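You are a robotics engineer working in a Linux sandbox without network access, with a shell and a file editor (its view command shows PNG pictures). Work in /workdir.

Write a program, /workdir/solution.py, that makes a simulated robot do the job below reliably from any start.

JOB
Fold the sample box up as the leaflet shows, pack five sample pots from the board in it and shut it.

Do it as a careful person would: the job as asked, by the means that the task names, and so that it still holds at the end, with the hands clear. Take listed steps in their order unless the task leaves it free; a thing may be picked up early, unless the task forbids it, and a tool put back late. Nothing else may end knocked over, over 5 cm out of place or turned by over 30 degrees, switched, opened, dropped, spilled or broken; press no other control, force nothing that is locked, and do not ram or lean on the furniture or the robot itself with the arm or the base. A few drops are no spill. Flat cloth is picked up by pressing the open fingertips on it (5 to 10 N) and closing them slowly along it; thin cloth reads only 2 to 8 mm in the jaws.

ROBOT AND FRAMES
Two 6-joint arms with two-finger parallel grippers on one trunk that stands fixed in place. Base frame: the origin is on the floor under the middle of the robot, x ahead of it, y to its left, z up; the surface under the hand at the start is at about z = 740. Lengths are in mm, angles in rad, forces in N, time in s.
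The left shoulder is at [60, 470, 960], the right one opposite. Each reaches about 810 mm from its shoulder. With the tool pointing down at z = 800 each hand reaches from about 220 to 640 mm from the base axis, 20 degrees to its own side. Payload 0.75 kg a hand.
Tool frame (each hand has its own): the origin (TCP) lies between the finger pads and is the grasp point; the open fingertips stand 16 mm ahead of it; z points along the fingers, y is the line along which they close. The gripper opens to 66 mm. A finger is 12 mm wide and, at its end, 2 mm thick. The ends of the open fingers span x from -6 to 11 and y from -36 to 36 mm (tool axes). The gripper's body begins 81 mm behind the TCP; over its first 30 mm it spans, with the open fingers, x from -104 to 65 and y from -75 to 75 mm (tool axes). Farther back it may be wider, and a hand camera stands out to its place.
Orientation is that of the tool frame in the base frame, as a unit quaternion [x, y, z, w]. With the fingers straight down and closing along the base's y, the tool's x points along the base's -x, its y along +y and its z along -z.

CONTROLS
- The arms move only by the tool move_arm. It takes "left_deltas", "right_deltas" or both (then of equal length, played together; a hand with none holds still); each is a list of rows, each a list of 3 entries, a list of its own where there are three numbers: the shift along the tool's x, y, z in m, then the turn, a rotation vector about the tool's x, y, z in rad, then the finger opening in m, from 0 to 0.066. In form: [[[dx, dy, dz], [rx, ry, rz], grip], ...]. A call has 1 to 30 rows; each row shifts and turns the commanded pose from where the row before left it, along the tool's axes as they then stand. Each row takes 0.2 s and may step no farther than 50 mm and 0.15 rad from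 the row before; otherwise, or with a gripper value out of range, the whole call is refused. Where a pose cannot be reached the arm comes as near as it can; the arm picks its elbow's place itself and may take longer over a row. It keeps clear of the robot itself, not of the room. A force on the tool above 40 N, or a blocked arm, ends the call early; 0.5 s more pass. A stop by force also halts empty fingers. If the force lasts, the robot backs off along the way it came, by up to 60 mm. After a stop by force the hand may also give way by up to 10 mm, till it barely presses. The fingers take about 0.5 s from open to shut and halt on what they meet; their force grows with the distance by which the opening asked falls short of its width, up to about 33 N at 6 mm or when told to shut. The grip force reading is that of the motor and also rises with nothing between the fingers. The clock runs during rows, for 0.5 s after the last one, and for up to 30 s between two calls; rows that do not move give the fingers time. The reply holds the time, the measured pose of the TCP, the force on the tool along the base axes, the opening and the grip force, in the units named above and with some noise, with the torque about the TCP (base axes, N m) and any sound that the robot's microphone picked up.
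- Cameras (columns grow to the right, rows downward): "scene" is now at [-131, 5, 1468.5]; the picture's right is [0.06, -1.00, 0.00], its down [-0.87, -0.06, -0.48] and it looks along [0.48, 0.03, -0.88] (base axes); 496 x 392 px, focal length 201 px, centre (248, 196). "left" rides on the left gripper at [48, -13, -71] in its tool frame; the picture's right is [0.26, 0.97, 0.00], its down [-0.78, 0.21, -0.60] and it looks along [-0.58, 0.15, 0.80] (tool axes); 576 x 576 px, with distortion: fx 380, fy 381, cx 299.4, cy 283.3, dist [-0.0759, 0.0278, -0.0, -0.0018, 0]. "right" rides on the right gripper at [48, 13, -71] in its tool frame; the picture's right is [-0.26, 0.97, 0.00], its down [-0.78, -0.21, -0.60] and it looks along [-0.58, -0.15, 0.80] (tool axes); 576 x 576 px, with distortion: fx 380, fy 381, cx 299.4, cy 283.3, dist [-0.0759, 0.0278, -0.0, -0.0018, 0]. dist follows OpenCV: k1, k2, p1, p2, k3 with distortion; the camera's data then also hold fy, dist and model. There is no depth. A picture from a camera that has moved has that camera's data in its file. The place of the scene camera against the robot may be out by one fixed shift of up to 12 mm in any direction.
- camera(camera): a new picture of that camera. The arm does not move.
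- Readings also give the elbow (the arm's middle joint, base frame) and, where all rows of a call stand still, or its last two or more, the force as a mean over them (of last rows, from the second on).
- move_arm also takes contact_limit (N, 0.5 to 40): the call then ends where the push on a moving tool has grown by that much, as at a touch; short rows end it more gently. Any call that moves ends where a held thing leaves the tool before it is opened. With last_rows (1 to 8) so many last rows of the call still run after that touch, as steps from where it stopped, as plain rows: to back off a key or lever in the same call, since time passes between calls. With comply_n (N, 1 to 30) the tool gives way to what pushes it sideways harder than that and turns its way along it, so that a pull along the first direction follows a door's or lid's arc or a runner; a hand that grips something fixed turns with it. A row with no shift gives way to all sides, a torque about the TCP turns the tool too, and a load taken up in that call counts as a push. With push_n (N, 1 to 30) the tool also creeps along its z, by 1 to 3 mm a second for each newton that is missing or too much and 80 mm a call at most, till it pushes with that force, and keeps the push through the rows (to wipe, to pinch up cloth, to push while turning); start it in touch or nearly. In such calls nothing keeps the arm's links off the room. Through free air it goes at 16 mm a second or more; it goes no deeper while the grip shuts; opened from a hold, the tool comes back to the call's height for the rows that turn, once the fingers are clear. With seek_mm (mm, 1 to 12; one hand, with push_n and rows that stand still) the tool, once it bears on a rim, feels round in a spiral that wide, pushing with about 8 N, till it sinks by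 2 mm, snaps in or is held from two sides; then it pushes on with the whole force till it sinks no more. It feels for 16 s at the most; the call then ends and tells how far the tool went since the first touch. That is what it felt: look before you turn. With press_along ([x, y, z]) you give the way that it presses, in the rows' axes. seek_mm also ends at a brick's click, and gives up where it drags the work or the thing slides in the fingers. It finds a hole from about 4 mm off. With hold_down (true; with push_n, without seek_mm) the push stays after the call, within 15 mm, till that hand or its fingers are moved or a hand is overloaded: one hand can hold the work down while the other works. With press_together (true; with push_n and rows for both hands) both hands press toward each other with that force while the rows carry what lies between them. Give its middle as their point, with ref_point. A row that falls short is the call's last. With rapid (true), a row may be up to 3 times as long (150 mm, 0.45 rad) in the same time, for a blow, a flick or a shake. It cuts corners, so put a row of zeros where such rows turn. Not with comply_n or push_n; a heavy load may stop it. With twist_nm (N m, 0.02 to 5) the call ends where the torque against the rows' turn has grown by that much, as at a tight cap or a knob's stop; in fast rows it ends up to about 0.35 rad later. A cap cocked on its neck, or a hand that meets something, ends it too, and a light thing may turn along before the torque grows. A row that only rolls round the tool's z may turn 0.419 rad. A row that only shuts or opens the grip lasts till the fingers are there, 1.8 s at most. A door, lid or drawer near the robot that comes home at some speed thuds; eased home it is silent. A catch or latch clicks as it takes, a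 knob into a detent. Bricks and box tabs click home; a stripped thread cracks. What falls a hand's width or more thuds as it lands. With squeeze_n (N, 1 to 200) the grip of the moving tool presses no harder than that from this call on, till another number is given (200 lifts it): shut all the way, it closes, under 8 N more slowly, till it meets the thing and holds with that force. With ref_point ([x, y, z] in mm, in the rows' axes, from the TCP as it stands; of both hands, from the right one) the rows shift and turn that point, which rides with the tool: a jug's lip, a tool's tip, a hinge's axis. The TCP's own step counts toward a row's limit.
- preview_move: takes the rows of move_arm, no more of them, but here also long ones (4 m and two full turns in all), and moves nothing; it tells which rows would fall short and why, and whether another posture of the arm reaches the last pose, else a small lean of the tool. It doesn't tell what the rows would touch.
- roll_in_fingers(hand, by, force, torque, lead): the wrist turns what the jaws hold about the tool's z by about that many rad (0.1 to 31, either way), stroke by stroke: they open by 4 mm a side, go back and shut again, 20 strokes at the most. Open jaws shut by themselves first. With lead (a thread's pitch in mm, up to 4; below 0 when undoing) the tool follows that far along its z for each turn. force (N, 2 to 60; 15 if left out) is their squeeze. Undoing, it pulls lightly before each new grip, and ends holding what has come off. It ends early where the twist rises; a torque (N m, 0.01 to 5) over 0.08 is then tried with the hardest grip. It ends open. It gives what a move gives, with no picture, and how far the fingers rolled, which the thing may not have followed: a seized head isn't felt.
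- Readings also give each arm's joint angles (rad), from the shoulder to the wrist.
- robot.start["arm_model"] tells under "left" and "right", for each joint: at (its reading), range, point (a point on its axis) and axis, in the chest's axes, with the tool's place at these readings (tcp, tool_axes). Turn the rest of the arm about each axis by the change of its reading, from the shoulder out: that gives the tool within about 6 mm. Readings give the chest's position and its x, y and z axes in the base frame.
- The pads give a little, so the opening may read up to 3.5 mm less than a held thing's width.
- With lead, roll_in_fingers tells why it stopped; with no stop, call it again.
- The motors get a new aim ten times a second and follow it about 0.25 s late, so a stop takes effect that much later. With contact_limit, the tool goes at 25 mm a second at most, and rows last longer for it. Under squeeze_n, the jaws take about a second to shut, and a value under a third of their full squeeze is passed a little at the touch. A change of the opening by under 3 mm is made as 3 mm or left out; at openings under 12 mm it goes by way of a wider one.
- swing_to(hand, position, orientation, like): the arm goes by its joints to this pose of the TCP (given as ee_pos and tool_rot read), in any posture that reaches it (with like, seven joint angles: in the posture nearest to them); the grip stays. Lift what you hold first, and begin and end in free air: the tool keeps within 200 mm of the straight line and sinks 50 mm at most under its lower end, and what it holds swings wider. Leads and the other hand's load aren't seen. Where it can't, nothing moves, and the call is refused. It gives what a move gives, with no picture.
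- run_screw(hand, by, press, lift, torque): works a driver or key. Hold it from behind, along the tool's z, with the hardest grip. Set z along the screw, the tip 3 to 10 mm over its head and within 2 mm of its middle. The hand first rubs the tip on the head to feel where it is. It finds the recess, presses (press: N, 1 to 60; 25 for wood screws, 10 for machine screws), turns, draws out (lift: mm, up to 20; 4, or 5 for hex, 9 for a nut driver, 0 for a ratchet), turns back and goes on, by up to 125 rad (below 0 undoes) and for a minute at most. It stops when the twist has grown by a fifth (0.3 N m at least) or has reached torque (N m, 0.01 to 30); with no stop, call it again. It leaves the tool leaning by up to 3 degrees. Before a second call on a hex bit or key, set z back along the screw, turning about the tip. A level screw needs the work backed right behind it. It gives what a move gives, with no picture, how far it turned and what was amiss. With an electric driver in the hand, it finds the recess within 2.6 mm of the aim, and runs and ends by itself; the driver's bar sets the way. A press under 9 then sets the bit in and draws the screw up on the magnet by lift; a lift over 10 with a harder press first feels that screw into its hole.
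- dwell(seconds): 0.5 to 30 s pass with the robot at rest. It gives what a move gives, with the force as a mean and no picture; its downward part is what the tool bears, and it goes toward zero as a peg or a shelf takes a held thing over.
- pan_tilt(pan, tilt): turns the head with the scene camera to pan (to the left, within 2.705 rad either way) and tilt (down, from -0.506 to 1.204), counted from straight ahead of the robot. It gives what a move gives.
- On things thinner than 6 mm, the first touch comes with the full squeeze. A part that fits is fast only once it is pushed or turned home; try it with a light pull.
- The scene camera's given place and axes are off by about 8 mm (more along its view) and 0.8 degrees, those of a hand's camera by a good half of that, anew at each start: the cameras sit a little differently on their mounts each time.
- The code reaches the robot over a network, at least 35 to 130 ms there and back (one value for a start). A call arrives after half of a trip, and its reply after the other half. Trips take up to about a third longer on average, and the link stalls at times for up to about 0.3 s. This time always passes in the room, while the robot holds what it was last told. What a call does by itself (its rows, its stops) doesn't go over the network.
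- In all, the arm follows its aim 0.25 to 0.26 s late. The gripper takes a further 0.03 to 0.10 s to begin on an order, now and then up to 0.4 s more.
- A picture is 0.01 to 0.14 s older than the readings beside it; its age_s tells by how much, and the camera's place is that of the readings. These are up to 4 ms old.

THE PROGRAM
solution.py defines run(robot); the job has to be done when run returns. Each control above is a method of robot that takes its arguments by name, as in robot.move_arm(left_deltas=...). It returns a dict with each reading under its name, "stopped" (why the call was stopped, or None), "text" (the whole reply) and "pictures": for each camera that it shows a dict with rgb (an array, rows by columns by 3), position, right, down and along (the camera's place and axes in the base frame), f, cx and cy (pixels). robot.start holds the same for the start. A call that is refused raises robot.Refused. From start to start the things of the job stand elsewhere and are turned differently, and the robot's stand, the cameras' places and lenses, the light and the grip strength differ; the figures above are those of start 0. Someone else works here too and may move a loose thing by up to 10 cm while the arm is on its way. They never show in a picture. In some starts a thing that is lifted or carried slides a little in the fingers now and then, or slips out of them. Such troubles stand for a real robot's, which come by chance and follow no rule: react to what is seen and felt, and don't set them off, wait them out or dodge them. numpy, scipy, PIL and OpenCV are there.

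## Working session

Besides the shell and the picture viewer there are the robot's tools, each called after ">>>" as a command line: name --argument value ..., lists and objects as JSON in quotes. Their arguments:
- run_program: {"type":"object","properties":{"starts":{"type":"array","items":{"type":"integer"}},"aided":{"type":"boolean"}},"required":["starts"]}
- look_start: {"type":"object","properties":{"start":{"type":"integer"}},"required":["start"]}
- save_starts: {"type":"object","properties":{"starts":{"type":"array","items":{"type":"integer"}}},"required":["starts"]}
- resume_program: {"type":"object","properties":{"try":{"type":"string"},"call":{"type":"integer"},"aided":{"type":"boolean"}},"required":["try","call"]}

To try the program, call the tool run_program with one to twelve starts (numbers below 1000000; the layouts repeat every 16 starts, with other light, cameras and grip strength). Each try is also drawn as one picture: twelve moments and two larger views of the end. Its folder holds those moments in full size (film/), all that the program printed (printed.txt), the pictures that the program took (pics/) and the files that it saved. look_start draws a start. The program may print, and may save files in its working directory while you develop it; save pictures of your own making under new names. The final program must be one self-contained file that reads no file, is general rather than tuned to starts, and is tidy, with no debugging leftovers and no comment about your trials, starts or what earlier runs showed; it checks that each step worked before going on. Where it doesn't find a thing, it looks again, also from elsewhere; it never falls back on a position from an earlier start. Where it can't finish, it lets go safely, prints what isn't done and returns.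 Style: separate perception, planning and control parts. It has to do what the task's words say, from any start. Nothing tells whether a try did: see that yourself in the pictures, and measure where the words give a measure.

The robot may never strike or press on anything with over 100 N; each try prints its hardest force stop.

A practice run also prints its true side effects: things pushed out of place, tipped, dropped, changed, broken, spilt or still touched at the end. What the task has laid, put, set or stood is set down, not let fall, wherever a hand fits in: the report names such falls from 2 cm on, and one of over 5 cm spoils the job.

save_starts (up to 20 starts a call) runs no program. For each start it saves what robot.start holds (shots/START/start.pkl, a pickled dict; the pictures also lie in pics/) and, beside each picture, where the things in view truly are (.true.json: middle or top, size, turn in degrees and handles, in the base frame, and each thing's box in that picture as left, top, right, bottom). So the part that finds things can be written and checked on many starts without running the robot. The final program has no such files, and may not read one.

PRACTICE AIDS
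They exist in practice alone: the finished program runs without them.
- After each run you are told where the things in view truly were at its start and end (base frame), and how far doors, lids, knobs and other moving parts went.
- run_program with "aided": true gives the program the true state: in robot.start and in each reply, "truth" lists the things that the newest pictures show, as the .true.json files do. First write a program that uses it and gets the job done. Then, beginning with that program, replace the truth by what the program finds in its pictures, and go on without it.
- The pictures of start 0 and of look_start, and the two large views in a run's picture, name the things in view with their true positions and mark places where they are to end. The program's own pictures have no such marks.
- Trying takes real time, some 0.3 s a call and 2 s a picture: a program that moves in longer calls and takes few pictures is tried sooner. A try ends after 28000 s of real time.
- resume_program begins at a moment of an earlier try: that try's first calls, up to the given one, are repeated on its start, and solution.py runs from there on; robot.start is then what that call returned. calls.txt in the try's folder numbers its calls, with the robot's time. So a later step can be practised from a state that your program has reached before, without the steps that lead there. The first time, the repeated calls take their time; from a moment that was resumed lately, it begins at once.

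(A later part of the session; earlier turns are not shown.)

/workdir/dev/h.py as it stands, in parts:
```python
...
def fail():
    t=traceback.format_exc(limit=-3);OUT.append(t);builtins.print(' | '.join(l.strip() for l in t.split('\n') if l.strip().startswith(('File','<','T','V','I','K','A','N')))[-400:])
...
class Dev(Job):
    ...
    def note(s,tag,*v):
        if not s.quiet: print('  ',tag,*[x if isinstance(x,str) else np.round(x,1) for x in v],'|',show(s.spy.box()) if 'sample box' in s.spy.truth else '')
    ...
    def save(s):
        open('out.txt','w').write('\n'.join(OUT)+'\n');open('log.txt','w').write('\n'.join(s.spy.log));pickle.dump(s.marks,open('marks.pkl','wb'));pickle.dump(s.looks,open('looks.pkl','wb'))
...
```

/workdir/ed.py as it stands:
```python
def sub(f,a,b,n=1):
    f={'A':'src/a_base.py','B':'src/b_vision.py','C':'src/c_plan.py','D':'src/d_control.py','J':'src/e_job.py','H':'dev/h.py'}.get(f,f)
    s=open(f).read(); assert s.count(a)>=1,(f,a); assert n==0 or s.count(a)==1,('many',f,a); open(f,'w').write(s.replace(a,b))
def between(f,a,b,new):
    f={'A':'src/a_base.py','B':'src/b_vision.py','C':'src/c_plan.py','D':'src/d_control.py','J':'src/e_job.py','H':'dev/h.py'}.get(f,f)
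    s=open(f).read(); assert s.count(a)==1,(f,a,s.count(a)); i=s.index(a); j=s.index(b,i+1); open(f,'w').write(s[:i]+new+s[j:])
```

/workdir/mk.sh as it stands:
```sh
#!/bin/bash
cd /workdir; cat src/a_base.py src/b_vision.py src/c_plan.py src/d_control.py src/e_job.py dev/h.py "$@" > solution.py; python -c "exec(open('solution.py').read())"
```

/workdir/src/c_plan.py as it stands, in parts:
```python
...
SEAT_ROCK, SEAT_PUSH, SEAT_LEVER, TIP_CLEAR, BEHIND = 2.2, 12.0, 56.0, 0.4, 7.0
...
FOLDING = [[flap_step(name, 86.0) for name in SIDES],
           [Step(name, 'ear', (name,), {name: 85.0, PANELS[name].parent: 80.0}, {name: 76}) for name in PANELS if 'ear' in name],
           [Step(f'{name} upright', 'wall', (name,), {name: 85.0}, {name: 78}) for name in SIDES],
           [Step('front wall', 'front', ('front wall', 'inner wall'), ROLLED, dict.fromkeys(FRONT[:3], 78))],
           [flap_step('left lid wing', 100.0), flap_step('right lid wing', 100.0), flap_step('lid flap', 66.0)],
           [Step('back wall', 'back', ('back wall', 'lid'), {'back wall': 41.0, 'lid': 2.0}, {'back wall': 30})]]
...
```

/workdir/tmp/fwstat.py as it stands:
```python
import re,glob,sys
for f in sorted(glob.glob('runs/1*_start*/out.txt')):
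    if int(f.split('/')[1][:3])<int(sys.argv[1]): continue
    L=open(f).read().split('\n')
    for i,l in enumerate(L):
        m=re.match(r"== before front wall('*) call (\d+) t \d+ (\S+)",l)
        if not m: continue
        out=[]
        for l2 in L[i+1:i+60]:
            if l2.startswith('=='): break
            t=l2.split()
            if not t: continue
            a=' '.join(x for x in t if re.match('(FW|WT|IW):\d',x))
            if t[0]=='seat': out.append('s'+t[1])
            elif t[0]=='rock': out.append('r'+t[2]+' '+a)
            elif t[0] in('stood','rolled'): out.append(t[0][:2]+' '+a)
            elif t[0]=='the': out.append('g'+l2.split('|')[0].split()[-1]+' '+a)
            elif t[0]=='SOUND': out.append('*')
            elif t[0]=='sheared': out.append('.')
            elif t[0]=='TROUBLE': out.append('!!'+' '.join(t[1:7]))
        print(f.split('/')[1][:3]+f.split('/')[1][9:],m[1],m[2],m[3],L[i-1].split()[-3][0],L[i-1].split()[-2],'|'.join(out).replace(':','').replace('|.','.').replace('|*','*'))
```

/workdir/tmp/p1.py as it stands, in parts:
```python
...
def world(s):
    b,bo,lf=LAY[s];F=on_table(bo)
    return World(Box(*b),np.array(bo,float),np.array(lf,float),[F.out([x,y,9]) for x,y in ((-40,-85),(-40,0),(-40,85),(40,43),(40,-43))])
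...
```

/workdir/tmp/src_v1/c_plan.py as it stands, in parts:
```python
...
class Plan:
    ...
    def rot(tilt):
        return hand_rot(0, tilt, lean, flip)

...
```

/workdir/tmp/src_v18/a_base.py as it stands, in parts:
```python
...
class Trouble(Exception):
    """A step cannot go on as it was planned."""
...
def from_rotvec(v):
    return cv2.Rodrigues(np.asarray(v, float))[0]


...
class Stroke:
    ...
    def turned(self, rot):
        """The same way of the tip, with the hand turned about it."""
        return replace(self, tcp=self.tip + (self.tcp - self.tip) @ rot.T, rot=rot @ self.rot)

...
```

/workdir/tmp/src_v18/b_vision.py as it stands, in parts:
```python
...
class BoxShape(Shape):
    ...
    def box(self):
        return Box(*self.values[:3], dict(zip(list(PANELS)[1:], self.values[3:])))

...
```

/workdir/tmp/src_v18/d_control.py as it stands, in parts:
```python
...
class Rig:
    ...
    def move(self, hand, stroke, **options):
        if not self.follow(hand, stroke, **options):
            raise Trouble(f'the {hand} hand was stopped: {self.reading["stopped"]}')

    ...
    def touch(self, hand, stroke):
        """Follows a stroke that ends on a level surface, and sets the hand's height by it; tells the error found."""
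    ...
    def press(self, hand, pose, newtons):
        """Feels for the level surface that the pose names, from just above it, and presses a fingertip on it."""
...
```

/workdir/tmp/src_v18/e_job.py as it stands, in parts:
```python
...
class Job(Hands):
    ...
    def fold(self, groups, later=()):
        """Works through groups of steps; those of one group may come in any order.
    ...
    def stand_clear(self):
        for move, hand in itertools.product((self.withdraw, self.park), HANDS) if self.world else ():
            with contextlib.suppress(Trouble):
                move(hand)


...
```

```bash
cd /workdir && cat > dev/l5.py <<'E'
MOST_TROUBLES=4
_FW=tuple(replace(w,cost=w.cost-7) for w in front_ways() if w.cost>7)
def front_ways(): return _FW
def run(robot):
    j=Dev(robot);j.troubles=0
    try: j.fold(FOLDING[:4]);j.stand_clear()
    except Exception: fail()
    finally: j.save()
E
./mk.sh dev/l5.py; grep -h "before front wall call" runs/116_start99/out.txt runs/116_start109/out.txt runs/116_start117/out.txt runs/116_start81/out.txt
```

```text
== before front wall call 239 t 609 456,125,-137 LS:88
== before front wall call 280 t 679 472,136,-141 RS:86
== before front wall call 284 t 688 530,-89,18 LS:85
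== before front wall call 254 t 636 343,195,139 LS:86
```

>>> resume_program --try "116_start99" --call 239 --aided true

```text
start 99: the program ran to its end; ended at 754 s after 53 calls; force stops 0; side effects: none; picture: runs/117_start99/film.png
truly, at the start (base frame, mm): sample box middle [341.0, 211.0, 741.0], turned -88.0 degrees; sample pot middle [330.0, -129.0, 761.0], turned 37.0 degrees; sample box inside top [342.0, 211.0, 743.0], turned -88.0 degrees; sample pot middle [283.0, -58.0, 761.0], turned 71.0 degrees; sample pot middle [373.0, -50.0, 761.0], turned 54.0 degrees; sample pot middle [377.0, -200.0, 761.0], turned 3.0 degrees; sample pot middle [420.0, -121.0, 761.0], turned 20.0 degrees; sample box right side middle [344.0, 85.0, 741.0], turned to 0.0 degrees (shut 90.0, open 0.0); sample box right front ear middle [244.0, 82.0, 741.0], turned to -0.0 degrees (shut 90.0, open 0.0); board middle [363.0, -107.0, 744.0], turned 33.0 degrees; sample box front wall middle [242.0, 208.0, 741.0], turned to -0.0 degrees (shut 90.0, open 0.0); sample box right back ear middle [442.0, 88.0, 741.0], turned to 0.0 degrees (shut 90.0, open 0.0); sample box back wall middle [439.0, 214.0, 741.0], turned to -0.0 degrees (shut 90.0, open 0.0); sample box left side middle [337.0, 337.0, 741.0], turned to 0.0 degrees (shut 90.0, open 0.0); sample box right lid wing middle [539.0, 101.0, 741.0], turned to 0.0 degrees (shut 90.0, open 0.0); sample box lid middle [533.0, 217.0, 741.0], turned to 0.0 degrees (shut 90.0, open 0.0)
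truly, at the end (base frame, mm): sample box middle [458.0, 125.0, 742.0], turned -138.0 degrees; sample pot middle [330.0, -129.0, 761.0], turned 37.0 degrees; sample box inside top [459.0, 124.0, 743.0], turned -138.0 degrees; sample pot middle [283.0, -58.0, 761.0], turned 71.0 degrees; sample pot middle [373.0, -50.0, 761.0], turned 54.0 degrees; sample pot middle [377.0, -200.0, 761.0], turned 3.0 degrees; sample pot middle [420.0, -121.0, 761.0], turned 20.0 degrees
truly, parts that move: sample box right side turns from 90 (shut) to 0 (open) degrees: 0 at the start, 0 to 143.1 on the way, 88.9 at the end; sample box right front ear turns from 90 (shut) to 0 (open) degrees: -0 at the start, -14.7 to 137.5 on the way, 89.6 at the end; sample box front wall turns from 90 (shut) to 0 (open) degrees: -0 at the start, -0.1 to 90.5 on the way, 89.5 at the end; sample box right back ear turns from 90 (shut) to 0 (open) degrees: 0 at the start, -14.9 to 139.8 on the way, 81.8 at the end; sample box back wall turns from 90 (shut) to 0 (open) degrees: -0 at the start, -0.7 to 0.3 on the way, -0 at the end; sample box left side turns from 90 (shut) to 0 (open) degrees: 0 at the start, 0 to 148.3 on the way, 88.9 at the end; sample box right lid wing turns from 90 (shut) to 0 (open) degrees: 0 at the start, 0 to 0.4 on the way, 0.4 at the end; sample box lid turns from 90 (shut) to 0 (open) degrees: 0 at the start, -0.1 to 0.1 on the way, -0 at the end
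```

>>> resume_program --try "116_start109" --call 280 --aided true

```text
start 109: the program ran to its end; ended at 1454 s after 301 calls; force stops 2, the hardest at 41 N; side effects: none; picture: runs/118_start109/film.png
truly, at the start (base frame, mm): sample box middle [304.0, 293.0, 741.0], turned -96.0 degrees; sample pot middle [363.0, -121.0, 761.0], turned 157.0 degrees; sample box inside top [306.0, 292.0, 743.0], turned -96.0 degrees; sample pot middle [325.0, -196.0, 761.0], turned -169.0 degrees; sample pot middle [402.0, -45.0, 761.0], turned 123.0 degrees; sample pot middle [311.0, -46.0, 761.0], turned 140.0 degrees; sample pot middle [273.0, -122.0, 761.0], turned 174.0 degrees; board middle [328.0, -102.0, 744.0], turned 153.0 degrees; sample box back wall middle [402.0, 282.0, 741.0], turned to -0.0 degrees (shut 90.0, open 0.0); sample box right back ear middle [388.0, 157.0, 741.0], turned to 0.0 degrees (shut 90.0, open 0.0); sample box right side middle [290.0, 167.0, 741.0], turned to 0.0 degrees (shut 90.0, open 0.0); sample box lid middle [495.0, 272.0, 741.0], turned to -0.0 degrees (shut 90.0, open 0.0); sample box right lid wing middle [486.0, 157.0, 741.0], turned to 0.0 degrees (shut 90.0, open 0.0); sample box front wall middle [206.0, 303.0, 741.0], turned to -0.0 degrees (shut 90.0, open 0.0); sample box left back ear middle [415.0, 407.0, 741.0], turned to 0.0 degrees (shut 90.0, open 0.0); sample box left side middle [317.0, 418.0, 741.0], turned to 0.0 degrees (shut 90.0, open 0.0)
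truly, at the end (base frame, mm): sample box middle [456.0, 115.0, 742.0], turned -131.0 degrees; sample pot middle [363.0, -121.0, 761.0], turned 157.0 degrees; sample box inside top [457.0, 114.0, 743.0], turned -131.0 degrees; sample pot middle [325.0, -196.0, 761.0], turned -169.0 degrees; sample pot middle [402.0, -45.0, 761.0], turned 123.0 degrees; sample pot middle [311.0, -46.0, 761.0], turned 140.0 degrees; sample pot middle [273.0, -122.0, 761.0], turned 174.0 degrees; sample box front wall middle [400.0, 164.0, 766.0], turned to 89.6 degrees (shut 90.0, open 0.0); sample box inner wall middle [405.0, 159.0, 768.0], turned to 101.7 degrees (shut 90.0, open 0.0); sample box wall top middle [402.0, 162.0, 791.0], turned to 77.2 degrees (shut 90.0, open 0.0); sample box right back ear middle [463.0, 10.0, 767.0], turned to 82.9 degrees (shut 90.0, open 0.0); sample box right side middle [389.0, 38.0, 766.0], turned to 88.7 degrees (shut 90.0, open 0.0); sample box right front ear middle [355.0, 106.0, 767.0], turned to 89.6 degrees (shut 90.0, open 0.0); sample box left front ear middle [450.0, 217.0, 767.0], turned to 89.6 degrees (shut 90.0, open 0.0); sample box back wall middle [531.0, 51.0, 742.0], turned to 0.0 degrees (shut 90.0, open 0.0); sample box left side middle [523.0, 192.0, 766.0], turned to 88.7 degrees (shut 90.0, open 0.0)
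truly, parts that move: sample box back wall turns from 90 (shut) to 0 (open) degrees: -0 at the start, -0.5 to 0.3 on the way, 0 at the end; sample box right back ear turns from 90 (shut) to 0 (open) degrees: 0 at the start, -17.4 to 141.3 on the way, 82.9 at the end; sample box right side turns from 90 (shut) to 0 (open) degrees: 0 at the start, 0 to 143.9 on the way, 88.7 at the end; sample box lid turns from 90 (shut) to 0 (open) degrees: -0 at the start, -0.1 to 0.2 on the way, -0.1 at the end; sample box right lid wing turns from 90 (shut) to 0 (open) degrees: 0 at the start, 0 to 0.3 on the way, 0.3 at the end; sample box front wall turns from 90 (shut) to 0 (open) degrees: -0 at the start, -0.1 to 90.6 on the way, 89.6 at the end; sample box left back ear turns from 90 (shut) to 0 (open) degrees: 0 at the start, -23.4 to 147.4 on the way, 86.4 at the end; sample box left side turns from 90 (shut) to 0 (open) degrees: 0 at the start, 0 to 146.2 on the way, 88.7 at the end
Traceback (most recent call last): | File "solution.py", line 2427, in fold_front | File "solution.py", line 2441, in roll_over | File "solution.py", line 2071, in move | <run_path>.Trouble: the left hand was stopped: stopped in row 2 (right hand): the force on the tool passed its limit at 40 N (the readings are from after the stop); the commanded pose is now the measured one
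```

>>> resume_program --try "116_start94" --call 252 --aided true

```text
start 94: the program ran to its end; ended at 787 s after 60 calls; force stops 0; side effects: none; picture: runs/119_start94/film.png
truly, at the start (base frame, mm): sample box middle [338.0, 290.0, 741.0], turned -123.0 degrees; sample pot middle [368.0, -85.0, 761.0], turned -78.0 degrees; sample box inside top [340.0, 289.0, 743.0], turned -123.0 degrees; sample pot middle [421.0, -158.0, 761.0], turned -61.0 degrees; sample pot middle [452.0, -73.0, 761.0], turned -44.0 degrees; sample pot middle [284.0, -97.0, 761.0], turned -112.0 degrees; sample pot middle [337.0, -170.0, 761.0], turned -95.0 degrees; sample box right back ear middle [351.0, 130.0, 741.0], turned to 0.0 degrees (shut 90.0, open 0.0); sample box back wall middle [421.0, 235.0, 741.0], turned to -0.0 degrees (shut 90.0, open 0.0); sample box right side middle [269.0, 184.0, 741.0], turned to 0.0 degrees (shut 90.0, open 0.0); sample box right lid wing middle [438.0, 85.0, 741.0], turned to 0.0 degrees (shut 90.0, open 0.0); sample box lid middle [499.0, 184.0, 741.0], turned to 0.0 degrees (shut 90.0, open 0.0); board middle [374.0, -125.0, 744.0], turned -82.0 degrees; sample box left back ear middle [490.0, 341.0, 741.0], turned to 0.0 degrees (shut 90.0, open 0.0); sample box front wall middle [256.0, 344.0, 741.0], turned to -0.0 degrees (shut 90.0, open 0.0); sample box lid flap middle [573.0, 135.0, 741.0], turned to 0.0 degrees (shut 90.0, open 0.0)
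truly, at the end (base frame, mm): sample box middle [487.0, 107.0, 742.0], turned -127.0 degrees; sample pot middle [367.0, -86.0, 761.0], turned -78.0 degrees; sample box inside top [489.0, 106.0, 743.0], turned -127.0 degrees; sample pot middle [420.0, -160.0, 761.0], turned -61.0 degrees; sample pot middle [452.0, -75.0, 761.0], turned -44.0 degrees; sample pot middle [283.0, -98.0, 761.0], turned -112.0 degrees; sample pot middle [336.0, -171.0, 761.0], turned -95.0 degrees
truly, parts that move: sample box right back ear turns from 90 (shut) to 0 (open) degrees: 0 at the start, -16 to 140.2 on the way, 81.8 at the end; sample box back wall turns from 90 (shut) to 0 (open) degrees: -0 at the start, -0.5 to 0.4 on the way, 0 at the end; sample box right side turns from 90 (shut) to 0 (open) degrees: 0 at the start, 0 to 143.4 on the way, 88.8 at the end; sample box right lid wing turns from 90 (shut) to 0 (open) degrees: 0 at the start, 0 to 0.2 on the way, 0.2 at the end; sample box lid turns from 90 (shut) to 0 (open) degrees: 0 at the start, 0 to 0.1 on the way, 0 at the end; sample box left back ear turns from 90 (shut) to 0 (open) degrees: 0 at the start, -24.8 to 147.3 on the way, 86.4 at the end; sample box front wall turns from 90 (shut) to 0 (open) degrees: -0 at the start, -0.1 to 90.5 on the way, 89.6 at the end; sample box lid flap turns from 90 (shut) to 0 (open) degrees: 0 at the start, 0 to 0 on the way, 0 at the end
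```

```bash
cd /workdir && python tmp/fwstat.py 117 2>/dev/null; grep -h "plan front\|station" runs/11[789]_*/out.txt
```

```text
11799 ' 242 456,125,-137 l 5 s1.2|s1.1|r-5.1 |r-3.8 WT17 IW29|st FW72 WT12 IW20|g2.2 FW32 WT4 IW9|g2.8 FW38 WT78 IW17|ro FW90 WT98 IW47|g8.5 WT70 IW110.*..
118109 ' 294 462,132,-136 l 5 s1.3|s1.1|s1.0|r-6.1 |r-6.1 |r-5.1 |st |g0.0 |!!the inner wall is not between|g1.7 
118109 '' 359 457,118,-130 l 0 s1.1|s1.2|s0.9|r-5.4 |r-5.4 |r-7.1 |!!the left hand was stopped stopped|g1.7 
118109 ''' 423 455,125,-130 l 4 s1.2|s1.2|s0.8|r-6.4 |r-6.8 |r-5.5 |st |g0.0 |!!the inner wall is not between|g2.0 
118109 '''' 489 453,125,-130 l 4 s1.2|s1.4|s1.0|r-5.4 |r-5.5 |r-5.1 |st WT8|g0.0 |!!the inner wall is not between
118109 ''''' 544 455,119,-130 l 3 s1.3|s1.3|s1.0|r-4.5 WT37 IW16|st FW68 WT30 IW10|g2.4 FW35 WT8|g2.4 FW39 WT82 IW9|ro FW88 WT96 IW50|g8.5 FW90 WT70 IW110.|!!the left hand was stopped stopped
11994 ' 267 489,106,-128 l 0 s0.9|r-4.1 WT20 IW27|st FW70 WT15 IW19|g2.2 FW31 WT4 IW6|g2.4 FW37 WT82 IW12|ro FW88 WT77 IW70|g8.4 FW90 WT69 IW111.*..
   station [ 457.7  125.8 -137.2] | 456,125,-137 RS:85 RFE:80 RBE:82 LS:88 LFE:86 LBE:88
  plan front wall left 5 1.0175
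   station [ 453.   130.8 -136.4] | 472,136,-141 RS:86 RFE:81 RBE:83 LS:86 LFE:84 LBE:86
  plan front wall left 5 1.0175
   station [ 451.9  117.8 -131.7] | 456,122,-136 
  plan front wall left 0 2.2675
   station [ 451.   125.2 -131. ] | 455,115,-131 
  plan front wall left 4 1.0175
   station [ 449.2  124.  -131.2] | 453,114,-131 
  plan front wall left 4 1.0175
   station [ 450.6  115.  -130.8] | 455,119,-130 
  plan front wall left 3 1.0175
   station [ 488.5  113.8 -128.2] | 473,125,-133 RS:85 RFE:86 RBE:82 LS:87 LFE:86 LBE:86
  plan front wall left 0 1.0175
```

```bash
cd /workdir && grep -v "^   fit" runs/118_start109/out.txt | cut -c1-150 | head -90; grep -n "def touch" -A22 src/d_control.py; grep -n "def press" -A14 src/d_control.py
```

```text
/workdir/runs/116_start109/marks.pkl
resume before front wall 678.7 678.8
   station [ 453.   130.8 -136.4] | 472,136,-141 RS:86 RFE:81 RBE:83 LS:86 LFE:84 LBE:86
   the wall is no 2.0 | 470,135,-141 RS:80
  plan front wall left 5 1.0175
== before front wall' call 294 t 707 462,132,-136 RS:86
   seat 1.3 | 460,130,-136 
   seat 1.1 | 460,130,-136 
   seat 1.0 | 460,130,-136 
   rock -4.9 -6.1 -448.0 22.1 | 460,130,-136 
   rock -8.0 -6.1 -448.0 21.6 | 460,129,-136 
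   rock -8.0 -5.1 -448.0 21.3 | 460,129,-136 
   stood | 460,129,-136 
   the inner wall 0.0 | 460,129,-137 
   TROUBLE the inner wall is not between the fingers | 460,129,-137 
   found 0.0 4.0 | 456,122,-136 
   station [ 451.9  117.8 -131.7] | 456,122,-136 
   the wall is no 1.7 | 455,120,-136 LS:80
  plan front wall left 0 2.2675
== before front wall'' call 359 t 870 457,118,-130 LS:87
   seat 1.1 | 459,120,-131 
   seat 1.2 | 459,120,-131 
   seat 0.9 | 459,120,-131 
   rock -8.0 -5.4 -457.0 21.8 | 459,120,-131 
   rock -8.0 -5.4 -457.0 24.7 | 459,120,-131 
   rock -8.0 -7.1 -457.0 23.7 | 459,120,-131 
      390 dwell  0
      391 move_arm l [334.7 207.5 760. ] F[ 3. -2.  6.] g58.1 11
      392 move_arm l [322.5 208.3 776.2] F[ 4. -3. -1.] g65.3 30
   STOP 392 move_arm stopped in row 22 (left hand): the force on the tool passed its limit at 41 N (the reading
   TROUBLE the left hand was stopped: stopped in row 22 (left hand): the force on the tool passed its limit at 41 N (the readings are from after the s
   found 0.0 4.0 | 455,115,-131 
   station [ 451.   125.2 -131. ] | 455,115,-131 
   the wall is no 1.7 | 455,114,-130 LS:80
  plan front wall left 4 1.0175
== before front wall''' call 423 t 1031 455,125,-130 LS:87
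   seat 1.2 | 455,123,-130 
   seat 1.2 | 454,123,-130 
   seat 0.8 | 454,123,-130 
   rock -2.9 -6.4 -451.0 22.4 | 454,123,-130 
   rock -3.5 -6.8 -451.0 22.2 | 454,123,-130 
   rock -8.0 -5.5 -451.0 23.3 | 454,123,-130 
   stood | 457,120,-131 
   the inner wall 0.0 | 457,120,-131 
   TROUBLE the inner wall is not between the fingers | 457,120,-131 
   found 0.0 4.0 | 453,114,-131 
   station [ 449.2  124.  -131.2] | 453,114,-131 
   the wall is no 2.0 | 452,111,-130 LS:80
  plan front wall left 4 1.0175
== before front wall'''' call 489 t 1203 453,125,-130 LS:87
   seat 1.2 | 454,126,-130 
   seat 1.4 | 454,126,-130 
   seat 1.0 | 454,126,-130 
   rock -8.0 -5.4 -449.0 23.3 | 454,126,-130 
   rock -8.0 -5.5 -449.0 22.8 | 454,126,-130 
   rock -8.0 -5.1 -449.0 21.7 | 454,126,-130 
   stood | 458,124,-130 WT:8
   the inner wall 0.0 | 458,124,-130 
   TROUBLE the inner wall is not between the fingers | 458,124,-130 
   found 4.0 4.0 | 455,119,-130 
   station [ 450.6  115.  -130.8] | 455,119,-130 
  plan front wall left 3 1.0175
== before front wall''''' call 544 t 1354 455,119,-130 
   seat 1.3 | 455,120,-130 
   seat 1.3 | 455,120,-130 
   seat 1.0 | 455,120,-130 
   rock -1.8 -4.5 -454.0 25.8 | 455,120,-130 WT:37 IW:16
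   stood | 455,119,-131 RS:83 RFE:85 FW:68 WT:30 IW:10 LFE:86
   the inner wall 2.4 | 455,119,-131 RFE:82 FW:35 WT:8 IW:-0 LFE:85
   the inner wall 2.4 | 455,119,-131 FW:39 WT:82 IW:9
   rolled | 457,117,-131 RS:90 RFE:90 FW:88 WT:96 IW:50 LS:90 LFE:90
   the inner wall 8.5 | 458,117,-131 RS:88 FW:90 WT:70 IW:110 LS:88
   sheared 10.5 | 458,117,-131 WT:77 IW:103
      579 move_arm l [401.1 160.6 759.3] F[ 9. -7. -2.] g8.5 16
      580 move_arm l [402.3 160.5 759.7] F[-6.  5.  4.] g10.5 8
      581 move_arm l [402.2 160.5 759.1] F[ 1. -1. -0.] g14.3 8
   STOP 581 move_arm stopped in row 2 (right hand): the force on the tool passed its limit at 40 N (the reading
   TROUBLE the left hand was stopped: stopped in row 2 (right hand): the force on the tool passed its limit at 40 N (the readings are from after the s
Traceback (most recent call last):
  File "solution.py", line 2427, in fold_front
    self.roll_over(hand, strokes)
    ~~~~~~~~~~~~~~^^^^^^^^^^^^^^^
  File "solution.py", line 2441, in roll_over
    rig.move(hand, strokes['regrip'])
    ~~~~~~~~^^^^^^^^^^^^^^^^^^^^^^^^^
  File "solution.py", line 2071, in move
    raise Trouble(f'the {hand} hand was stopped: {self.reading["stopped"]}')
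<run_path>.Trouble: the left hand was stopped: stopped in row 2 (right hand): the force on the tool passed its limit at 40 N (the readings are from af

148:    def touch(self, hand, stroke):
149-        """Follows a stroke that ends on a level surface, and sets the hand's height by it; tells the error found."""
150-        calibration = self.calibration[hand]
151-        self.move(hand, stroke)
152-        error = self.locate(hand, stroke)[2] - stroke.tip[-1, 2]
153-        if abs(error) > MOST_ERROR:
154-            raise Trouble(f'the {hand} hand has not come down where it should')
155-        calibration.shift, self.servo[hand].aim = calibration.shift - Z * error, self.read_joints(hand)
156-        return error
157-
158-    def press(self, hand, pose, newtons):
159-        """Feels for the level surface that the pose names, from just above it, and presses a fingertip on it."""
160-        calibration, shift = self.calibration[hand], self.calibration[hand].shift
161-        try:
162-            error = self.touch(hand, pose[[0] * 3].shifted(vectors(0, 0, [6, 3, 1])) + pose.pushing(-3 * Z))
163-            error += self.touch(hand, pose[[0, 0]].pushing(-newtons * Z))
164-            if abs(error) > MOST_ERROR or self.force(hand)[2] < newtons / 4:
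165-                raise Trouble(f'the {hand} hand does not press where it should')
166-        except Trouble:
167-            calibration.shift = shift
168-            raise
169-
170-    def picture(self, camera):
158:    def press(self, hand, pose, newtons):
159-        """Feels for the level surface that the pose names, from just above it, and presses a fingertip on it."""
160-        calibration, shift = self.calibration[hand], self.calibration[hand].shift
161-        try:
162-            error = self.touch(hand, pose[[0] * 3].shifted(vectors(0, 0, [6, 3, 1])) + pose.pushing(-3 * Z))
163-            error += self.touch(hand, pose[[0, 0]].pushing(-newtons * Z))
164-            if abs(error) > MOST_ERROR or self.force(hand)[2] < newtons / 4:
165-                raise Trouble(f'the {hand} hand does not press where it should')
166-        except Trouble:
167-            calibration.shift = shift
168-            raise
169-
170-    def picture(self, camera):
171-        self.wait(0.5)
172-        reply = self.robot.camera(camera=camera)
```

```bash
cd /workdir && cat src/d_control.py | sed -n 1,135p
```

```text
# ======================================================================================================================
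# Control
# ======================================================================================================================

SAG = np.array([0.0, 2.1, 2.0, 6.0, 3.0, 0.0]) / 1000
FRICTION = np.array([0.3, 5.6, 4.5, 2.3, 3.3, 2.5]) / 1000
FRICTION_PER_LOAD = np.array([0.0, 1.0, 1.0, 5.0, 3.0, 0.0]) / 1000
ROW_SHIFT, ROW_TURN, ROW_JOINT, ROWS_PER_CALL, MOST_PAUSES, MOST_ERROR = 42.0, 0.14, 0.17, 30, 8, 9.0


@dataclass
class Servo:
    """What is known of one arm: the joint angles ordered and aimed at, and the way that each joint last went."""
    ordered: np.ndarray
    aim: np.ndarray
    grip: float
    drift: np.ndarray = field(default_factory=lambda: np.zeros(6))


class Rig:
    """Moves the soft arms to true poses, allowing for their calibration, sag, friction and load."""

    def __init__(self, robot):
        self.robot, self.reading, self.clicks = robot, robot.start, 0
        self.calibration = first_calibrations(robot.start)
        self.servo = {hand: Servo(self.read_joints(hand), self.read_joints(hand), self.gap(hand)) for hand in HANDS}

    def forget_calibration(self):
        self.calibration = first_calibrations(self.robot.start)

    def read_joints(self, hand):
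        return read_joints(self.reading, hand)

    def joints(self, hand):
        return self.read_joints(hand) + self.calibration[hand].joints

    def gap(self, hand):
        return read_gap(self.reading, hand)

    def balls(self, hand):
        return Arm(hand, self.joints(hand)).balls(self.gap(hand))[None]

    def force(self, hand):
        return np.array(self.reading[hand + '_ft_force'], float)

    def pose(self, hand, side=0):
        """Where the hand truly is, as a stroke of one pose."""
        arm, gap = Arm(hand, self.joints(hand)), self.gap(hand)
        tip = arm.tcp + self.calibration[hand].shift + arm.rot @ fingertip(arm.rot, side, gap)
        return Stroke.of_tip(tip, arm.rot, gap, side, self.servo[hand].grip)

    def locate(self, hand, stroke):
        """Where the point of the hand truly is that the stroke's last pose has as its tip."""
        now = self.pose(hand)
        return now.tcp[0] + now.rot[0] @ stroke.rot[-1].T @ (stroke.tip[-1] - stroke.tcp[-1])

    def within_reach(self, hand, stroke):
        return joint_room(solve_arm(hand, stroke.tcp - self.calibration[hand].shift, stroke.rot)) > -15

    def follow(self, hand, stroke, **options):
        """Plays a stroke; tells whether it ran to its end."""
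        calibration = self.calibration[hand]
        if not self.within_reach(hand, stroke).all():
            raise Trouble(f'a pose is beyond the reach of the {hand} arm')
        joints = solve_arm(hand, stroke.tcp - calibration.shift, stroke.rot)
        load = Arm(hand, joints).torques(stroke.tip - calibration.shift, stroke.force)
        return self.follow_joints(hand, joints, stroke.grip, load, **options)

    def follow_joints(self, hand, joints, grips, load=0.0, carrying=False, **options):
        """Unless a thing is being carried, it is no reason to stop that the fingers lose touch."""
        servo, other = self.servo[hand], self.servo[OTHER[hand]]
        orders, grips = self.orders_for(hand, joints, load), np.broadcast_to(grips, len(joints))
        done, pauses = 0, 0
        while done < len(orders):
            rows, served, kept = [], [], other.ordered
            for number in range(done, len(orders)):
                more = self.rows_between(hand, servo.ordered, orders[number], grips[number])
                if len(rows) + len(more) > ROWS_PER_CALL and rows:
                    break
                rows, served = rows + more, served + [number] * len(more)
                servo.ordered, servo.grip = orders[number], float(grips[number])
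            done = served[-1] + 1
            if not self.call('move_arm', **{hand + '_deltas': rows}, **options):
                row, pauses = re.search(r'row (\d+).*left the tool', self.reading['stopped']), pauses + 1
                if carrying or not row or pauses > MOST_PAUSES:
                    return False
                self.restore(OTHER[hand], kept)
                done = min(served[int(row[1]) - 1] + 1, len(orders) - 1)
        return True

    def orders_for(self, hand, joints, load):
        servo, aims = self.servo[hand], joints - self.calibration[hand].joints
        weights = Arm(hand, joints).weight_torques()
        orders = aims + load / JOINT_STIFFNESS - SAG * weights
        for aim, order, weight in zip(aims, orders, weights):
            servo.drift, servo.aim = np.clip(servo.drift + (aim - servo.aim) / 0.004, -1, 1), aim
            order += servo.drift * (FRICTION + FRICTION_PER_LOAD * np.abs(weight))
        return np.clip(orders, JOINT_RANGE[:, 0] + 0.002, JOINT_RANGE[:, 1] - 0.002)

    def restore(self, hand, order):
        """Gives a hand back the order that a stop has taken from it."""
        servo = self.servo[hand]
        rows, servo.ordered = self.rows_between(hand, servo.ordered, order, servo.grip), order
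        self.call('move_arm', **{hand + '_deltas': rows})

    @staticmethod
    def rows_between(hand, start, end, grip):
        for count in itertools.count(max(1, int(np.ceil(np.abs(end - start).max() / ROW_JOINT)))):
            arm = Arm(hand, np.linspace(start, end, count + 1))
            back = np.swapaxes(arm.rot[:-1], 1, 2)
            shifts, turns = rotate(back, np.diff(arm.tcp, axis=0)), to_rotvec(back @ arm.rot[1:])
            if np.linalg.norm(shifts, axis=1).max() <= ROW_SHIFT and np.linalg.norm(turns, axis=1).max() <= ROW_TURN:
                return [[list(shift / 1000), list(by), float(grip) / 1000] for shift, by in zip(shifts, turns)]

    def call(self, control, **arguments):
        try:
            self.reading = getattr(self.robot, control)(**arguments)
        except self.robot.Refused as refusal:
            for hand in HANDS:
                self.lose_step(hand)
            raise Trouble(f'{control} was refused: {refusal}') from None
        self.clicks += str(self.reading.get('heard')).count('click')
        if self.reading['stopped']:
            for hand in HANDS:
                self.lose_step(hand)
        return not self.reading['stopped']

    def lose_step(self, hand):
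        """After a stop the robot holds the arm where it is, without pushing; its aim is no longer known exactly."""
        self.servo[hand].ordered = self.read_joints(hand) - SAG * Arm(hand, self.joints(hand)).weight_torques()

    def regain_step(self, hand):
        """In free air, sets the robot's aim to the one on record, which rows can only change by steps."""
```

```bash
cd /workdir && sed -n '/^class Stroke/,/^class Panel/p' src/a_base.py | head -120; grep -n "def fingertip" -A10 src/a_base.py; grep -h "^   seat" runs/11[0-6]_*/out.txt | awk '{print $2}' | sort -n | uniq -c | tr '\n' ';'; for f in runs/1[01]*_*/out.txt; do awk '/^   seat/{s=s" "$2;n++;next}{if(n>1)print FILENAME,s,$0; s="";n=0}' $f; done | cut -c1-120
```

```text
class Stroke:
    """Poses of a hand in a row, with the finger gap, the opening to ask for, and the force to exert at the tip."""
    tcp: np.ndarray
    rot: np.ndarray
    tip: np.ndarray
    gap: np.ndarray
    grip: np.ndarray
    force: np.ndarray

    @staticmethod
    def of_tip(points, rot, gap=0.0, side=0, grip=None, force=(0, 0, 0)):
        points, rot = np.atleast_2d(np.asarray(points, float)), np.asarray(rot, float).reshape(-1, 3, 3)
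        count = max(len(points), len(rot), np.size(gap), np.size(grip), len(np.atleast_2d(force)))
        rot, gap = np.broadcast_to(rot, (count, 3, 3)), np.broadcast_to(np.asarray(gap, float), count)
        points = np.broadcast_to(points, (count, 3))
        grip = np.clip(np.broadcast_to(gap if grip is None else grip, count), 0, FULL_GAP)
        return Stroke(points - rotate(rot, fingertip(rot, side, gap)), rot, points, gap, grip,
                      np.broadcast_to(np.asarray(force, float), (count, 3)))

    @staticmethod
    def of_pads(points, rot, gap=0.0):
        """Poses with the middle of the finger pads at these points."""
        return Stroke.of_tip(points + rotate(rot, fingertip(rot) - PADS), rot, gap)

    def __len__(self):
        return len(self.tcp)

    def __add__(self, other):
        return Stroke(*(np.concatenate(pair) for pair in zip(vars(self).values(), vars(other).values())))

    def __getitem__(self, rows):
        rows = [rows] if np.isscalar(rows) else rows
        return Stroke(*(part[rows] for part in vars(self).values()))

    def placed(self, frame):
        return Stroke(frame.out(self.tcp), frame.rot @ self.rot, frame.out(self.tip), self.gap, self.grip,
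                      self.force @ frame.rot.T)

    def shifted(self, by):
        return replace(self, tcp=self.tcp + by, tip=self.tip + by)

    def turned(self, rot):
        """The same way of the tip, with the hand turned about it."""
        return replace(self, tcp=self.tip + (self.tcp - self.tip) @ rot.T, rot=rot @ self.rot)

    def onward(self, by, step):
        """A straight move on from the last pose."""
        shifts = ramp(np.zeros(3), by, step)
        return self[[-1] * len(shifts)].shifted(shifts)

    def pushing(self, force):
        return replace(self, force=np.broadcast_to(np.asarray(force, float), self.force.shape))

    def widened(self, by):
        """The same way of one fingertip, with the other finger so much farther from it."""
        across = self.rot[..., 1]
        side = np.sign(((self.tip - self.tcp) * across).sum(-1, keepdims=True))
        return replace(self, tcp=self.tcp - side * across * by / 2, gap=self.gap + by, grip=np.clip(self.grip + by, 0, FULL_GAP))

    def shut(self):
        return replace(self, grip=np.zeros(len(self)))

    def opened(self, gap):
        return replace(self, gap=np.full(len(self), float(gap)), grip=np.full(len(self), float(gap)))


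# ======================================================================================================================
# Models: the box and the things around it
# ======================================================================================================================

CARD = 3.0
POT_RADIUS, POT_HEIGHT, POT_LID, POT_COUNT = 21.0, 25.0, 9.0, 5
BOARD_HALF = (80.0, 120.0, 4.5)
LEAFLET_SHEET = np.array([(-210, -96.5, 0), (210, -96.5, 0), (210, 40, 265), (-210, 40, 265)])
TAB_SPAN, TAB_LENGTH, SLOT_SPAN, SLOT_ROW = (39, 72), 2.8, (38, 74), (-69.5, -65.5)


@dataclass
class Panel:
243:def fingertip(rot, side=0, gap=0.0):
244-    """In the tool frame, the lowest point of one finger's end (side +-1) or the point between the two (side 0)."""
245-    return vectors(4 - 5 * np.clip(10 * rot[..., 2, 0], -1, 1), np.multiply(side, gap) / 2, TIP_AHEAD)
246-
247-
248-@dataclass
249-class Stroke:
250-    """Poses of a hand in a row, with the finger gap, the opening to ask for, and the force to exert at the tip."""
251-    tcp: np.ndarray
252-    rot: np.ndarray
253-    tip: np.ndarray
      1 -0.8;      2 -0.7;      3 -0.6;      3 -0.5;      6 -0.4;      6 -0.3;      7 -0.2;     18 -0.1;     13 -0.0;     10 0.0;     17 0.1;     23 0.2;     15 0.3;     19 0.4;     13 0.5;      7 0.6;      7 0.7;     11 0.8;      9 0.9;      6 1.0;      7 1.1;      2 1.2;      1 1.3;runs/104_start0/out.txt  1.2 1.1 0.7    rock -0.6 -10.7 | 388,164,37 
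runs/104_start0/out.txt  1.2 1.4 1.2    TROUBLE the fingers do not come to stand level | 388,165,37 
runs/104_start3/out.txt  1.1 1.0    rock -2.6 -12.4 | 461,101,-137 LFE:102
runs/107_start19/out.txt  1.1 0.7    rock -1.7 -5.0 -78.0 20.0 | 508,327,51 LLW:42
runs/108_start39/out.txt  1.3 1.0    rock -0.6 -6.2 -188.0 25.8 | 528,328,52 
runs/110_start51/out.txt  1.2 1.1    rock -3.5 -9.3 -450.0 26.7 | 457,124,-138 LFE:102
runs/112_start76/out.txt  1.1 0.5    rock -1.6 -2.6 -196.0 28.0 | 508,282,50 LF:42
runs/112_start77/out.txt  1.2 0.7    rock -3.8 -9.3 -427.0 28.0 | 449,151,-135 LFE:101
runs/112_start78/out.txt  1.1 0.7    rock -2.8 -5.2 -345.0 22.2 | 646,216,84 
runs/116_start81/out.txt  1.1 1.0    rock -2.6 -4.9 -398.0 22.1 | 642,140,70 
runs/116_start94/out.txt  1.3 0.9    rock -2.9 -5.3 -395.0 23.1 | 634,117,71 
runs/117_start99/out.txt  1.2 1.1    rock -4.2 -5.1 -449.0 23.3 | 458,127,-137 
runs/118_start109/out.txt  1.3 1.1 1.0    rock -4.9 -6.1 -448.0 22.1 | 460,130,-136 
runs/118_start109/out.txt  1.1 1.2 0.9    rock -8.0 -5.4 -457.0 21.8 | 459,120,-131 
runs/118_start109/out.txt  1.2 1.2 0.8    rock -2.9 -6.4 -451.0 22.4 | 454,123,-130 
runs/118_start109/out.txt  1.2 1.4 1.0    rock -8.0 -5.4 -449.0 23.3 | 454,126,-130 
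runs/118_start109/out.txt  1.3 1.3 1.0    rock -1.8 -4.5 -454.0 25.8 | 455,120,-130 WT:37 IW:16
```

```bash
cd /workdir && cat > tmp/e.py <<'E'
from ed import *
between('J',"        axis = (self.world.box.frame @ plan.way.frame).rot[:, 1]\n","        raise Trouble('the fingers do not come to stand level')","""        axis, levelled, bias = (self.world.box.frame @ plan.way.frame).rot[:, 1], strokes, 0.0
        rig.move(hand, strokes['descend'])
        for _ in range(3):
            rig.press(hand, levelled['outer seat'], SEAT_PUSH)
            before, bias = bias, -rig.touch(hand, levelled['inner seat']) / SEAT_LEVER
            self.note('seat', np.degrees(bias))
            levelled = {name: stroke.turned(from_rotvec(bias * axis)) for name, stroke in strokes.items()}
            if abs(np.degrees(bias - before)) < SEAT_ROCK / 2:
                return levelled
""")
E
python -c "exec(open('tmp/e.py').read())"; ./mk.sh dev/l5.py
```

```text
(no output)
```

>>> resume_program --try "116_start109" --call 280 --aided true

```text
start 109: the program ran to its end; ended at 831 s after 60 calls; force stops 0; side effects: none; picture: runs/120_start109/film.png
truly, at the start (base frame, mm): sample box middle [304.0, 293.0, 741.0], turned -96.0 degrees; sample pot middle [363.0, -121.0, 761.0], turned 157.0 degrees; sample box inside top [306.0, 292.0, 743.0], turned -96.0 degrees; sample pot middle [325.0, -196.0, 761.0], turned -169.0 degrees; sample pot middle [402.0, -45.0, 761.0], turned 123.0 degrees; sample pot middle [311.0, -46.0, 761.0], turned 140.0 degrees; sample pot middle [273.0, -122.0, 761.0], turned 174.0 degrees; board middle [328.0, -102.0, 744.0], turned 153.0 degrees; sample box back wall middle [402.0, 282.0, 741.0], turned to -0.0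 degrees (shut 90.0, open 0.0); sample box right back ear middle [388.0, 157.0, 741.0], turned to 0.0 degrees (shut 90.0, open 0.0); sample box right side middle [290.0, 167.0, 741.0], turned to 0.0 degrees (shut 90.0, open 0.0); sample box lid middle [495.0, 272.0, 741.0], turned to -0.0 degrees (shut 90.0, open 0.0); sample box right lid wing middle [486.0, 157.0, 741.0], turned to 0.0 degrees (shut 90.0, open 0.0); sample box front wall middle [206.0, 303.0, 741.0], turned to -0.0 degrees (shut 90.0, open 0.0); sample box left back ear middle [415.0, 407.0, 741.0], turned to 0.0 degrees (shut 90.0, open 0.0); sample box left side middle [317.0, 418.0, 741.0], turned to 0.0 degrees (shut 90.0, open 0.0)
truly, at the end (base frame, mm): sample box middle [457.0, 129.0, 742.0], turned -136.0 degrees; sample pot middle [363.0, -121.0, 761.0], turned 157.0 degrees; sample box inside top [458.0, 128.0, 743.0], turned -136.0 degrees; sample pot middle [325.0, -196.0, 761.0], turned -169.0 degrees; sample pot middle [402.0, -45.0, 761.0], turned 123.0 degrees; sample pot middle [311.0, -46.0, 761.0], turned 140.0 degrees; sample pot middle [273.0, -122.0, 761.0], turned 174.0 degrees; box leaflet middle [557.0, 623.0, 873.0], turned -98.0 degrees
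truly, parts that move: sample box back wall turns from 90 (shut) to 0 (open) degrees: -0 at the start, -0.1 to 0.1 on the way, 0 at the end; sample box right back ear turns from 90 (shut) to 0 (open) degrees: 0 at the start, 0 to 83.2 on the way, 83.1 at the end; sample box right side turns from 90 (shut) to 0 (open) degrees: 0 at the start, 0 to 90.5 on the way, 88.9 at the end; sample box lid turns from 90 (shut) to 0 (open) degrees: -0 at the start, -0 to -0 on the way, -0 at the end; sample box right lid wing turns from 90 (shut) to 0 (open) degrees: 0 at the start, 0 to 0.3 on the way, 0.3 at the end; sample box front wall turns from 90 (shut) to 0 (open) degrees: -0 at the start, -0.1 to 90.6 on the way, 89.5 at the end; sample box left back ear turns from 90 (shut) to 0 (open) degrees: 0 at the start, 0 to 86.5 on the way, 86.4 at the end; sample box left side turns from 90 (shut) to 0 (open) degrees: 0 at the start, 0 to 90.5 on the way, 88.9 at the end
```

```bash
cd /workdir && python tmp/fwstat.py 120 2>/dev/null; grep -h "plan front\|station" runs/120_*/out.txt
```

```text
120109 ' 294 461,133,-136 l 5 s1.2|s1.1|r-4.1 WT19 IW26|st FW70 WT13 IW18|g2.0 FW33 WT3 IW5|g2.4 FW35 WT82 IW13|ro FW91 WT98 IW48|g8.5 WT71 IW109.*..
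   station [ 453.   130.8 -136.4] | 472,136,-141 RS:86 RFE:81 RBE:83 LS:86 LFE:84 LBE:86
  plan front wall left 5 1.0175
```

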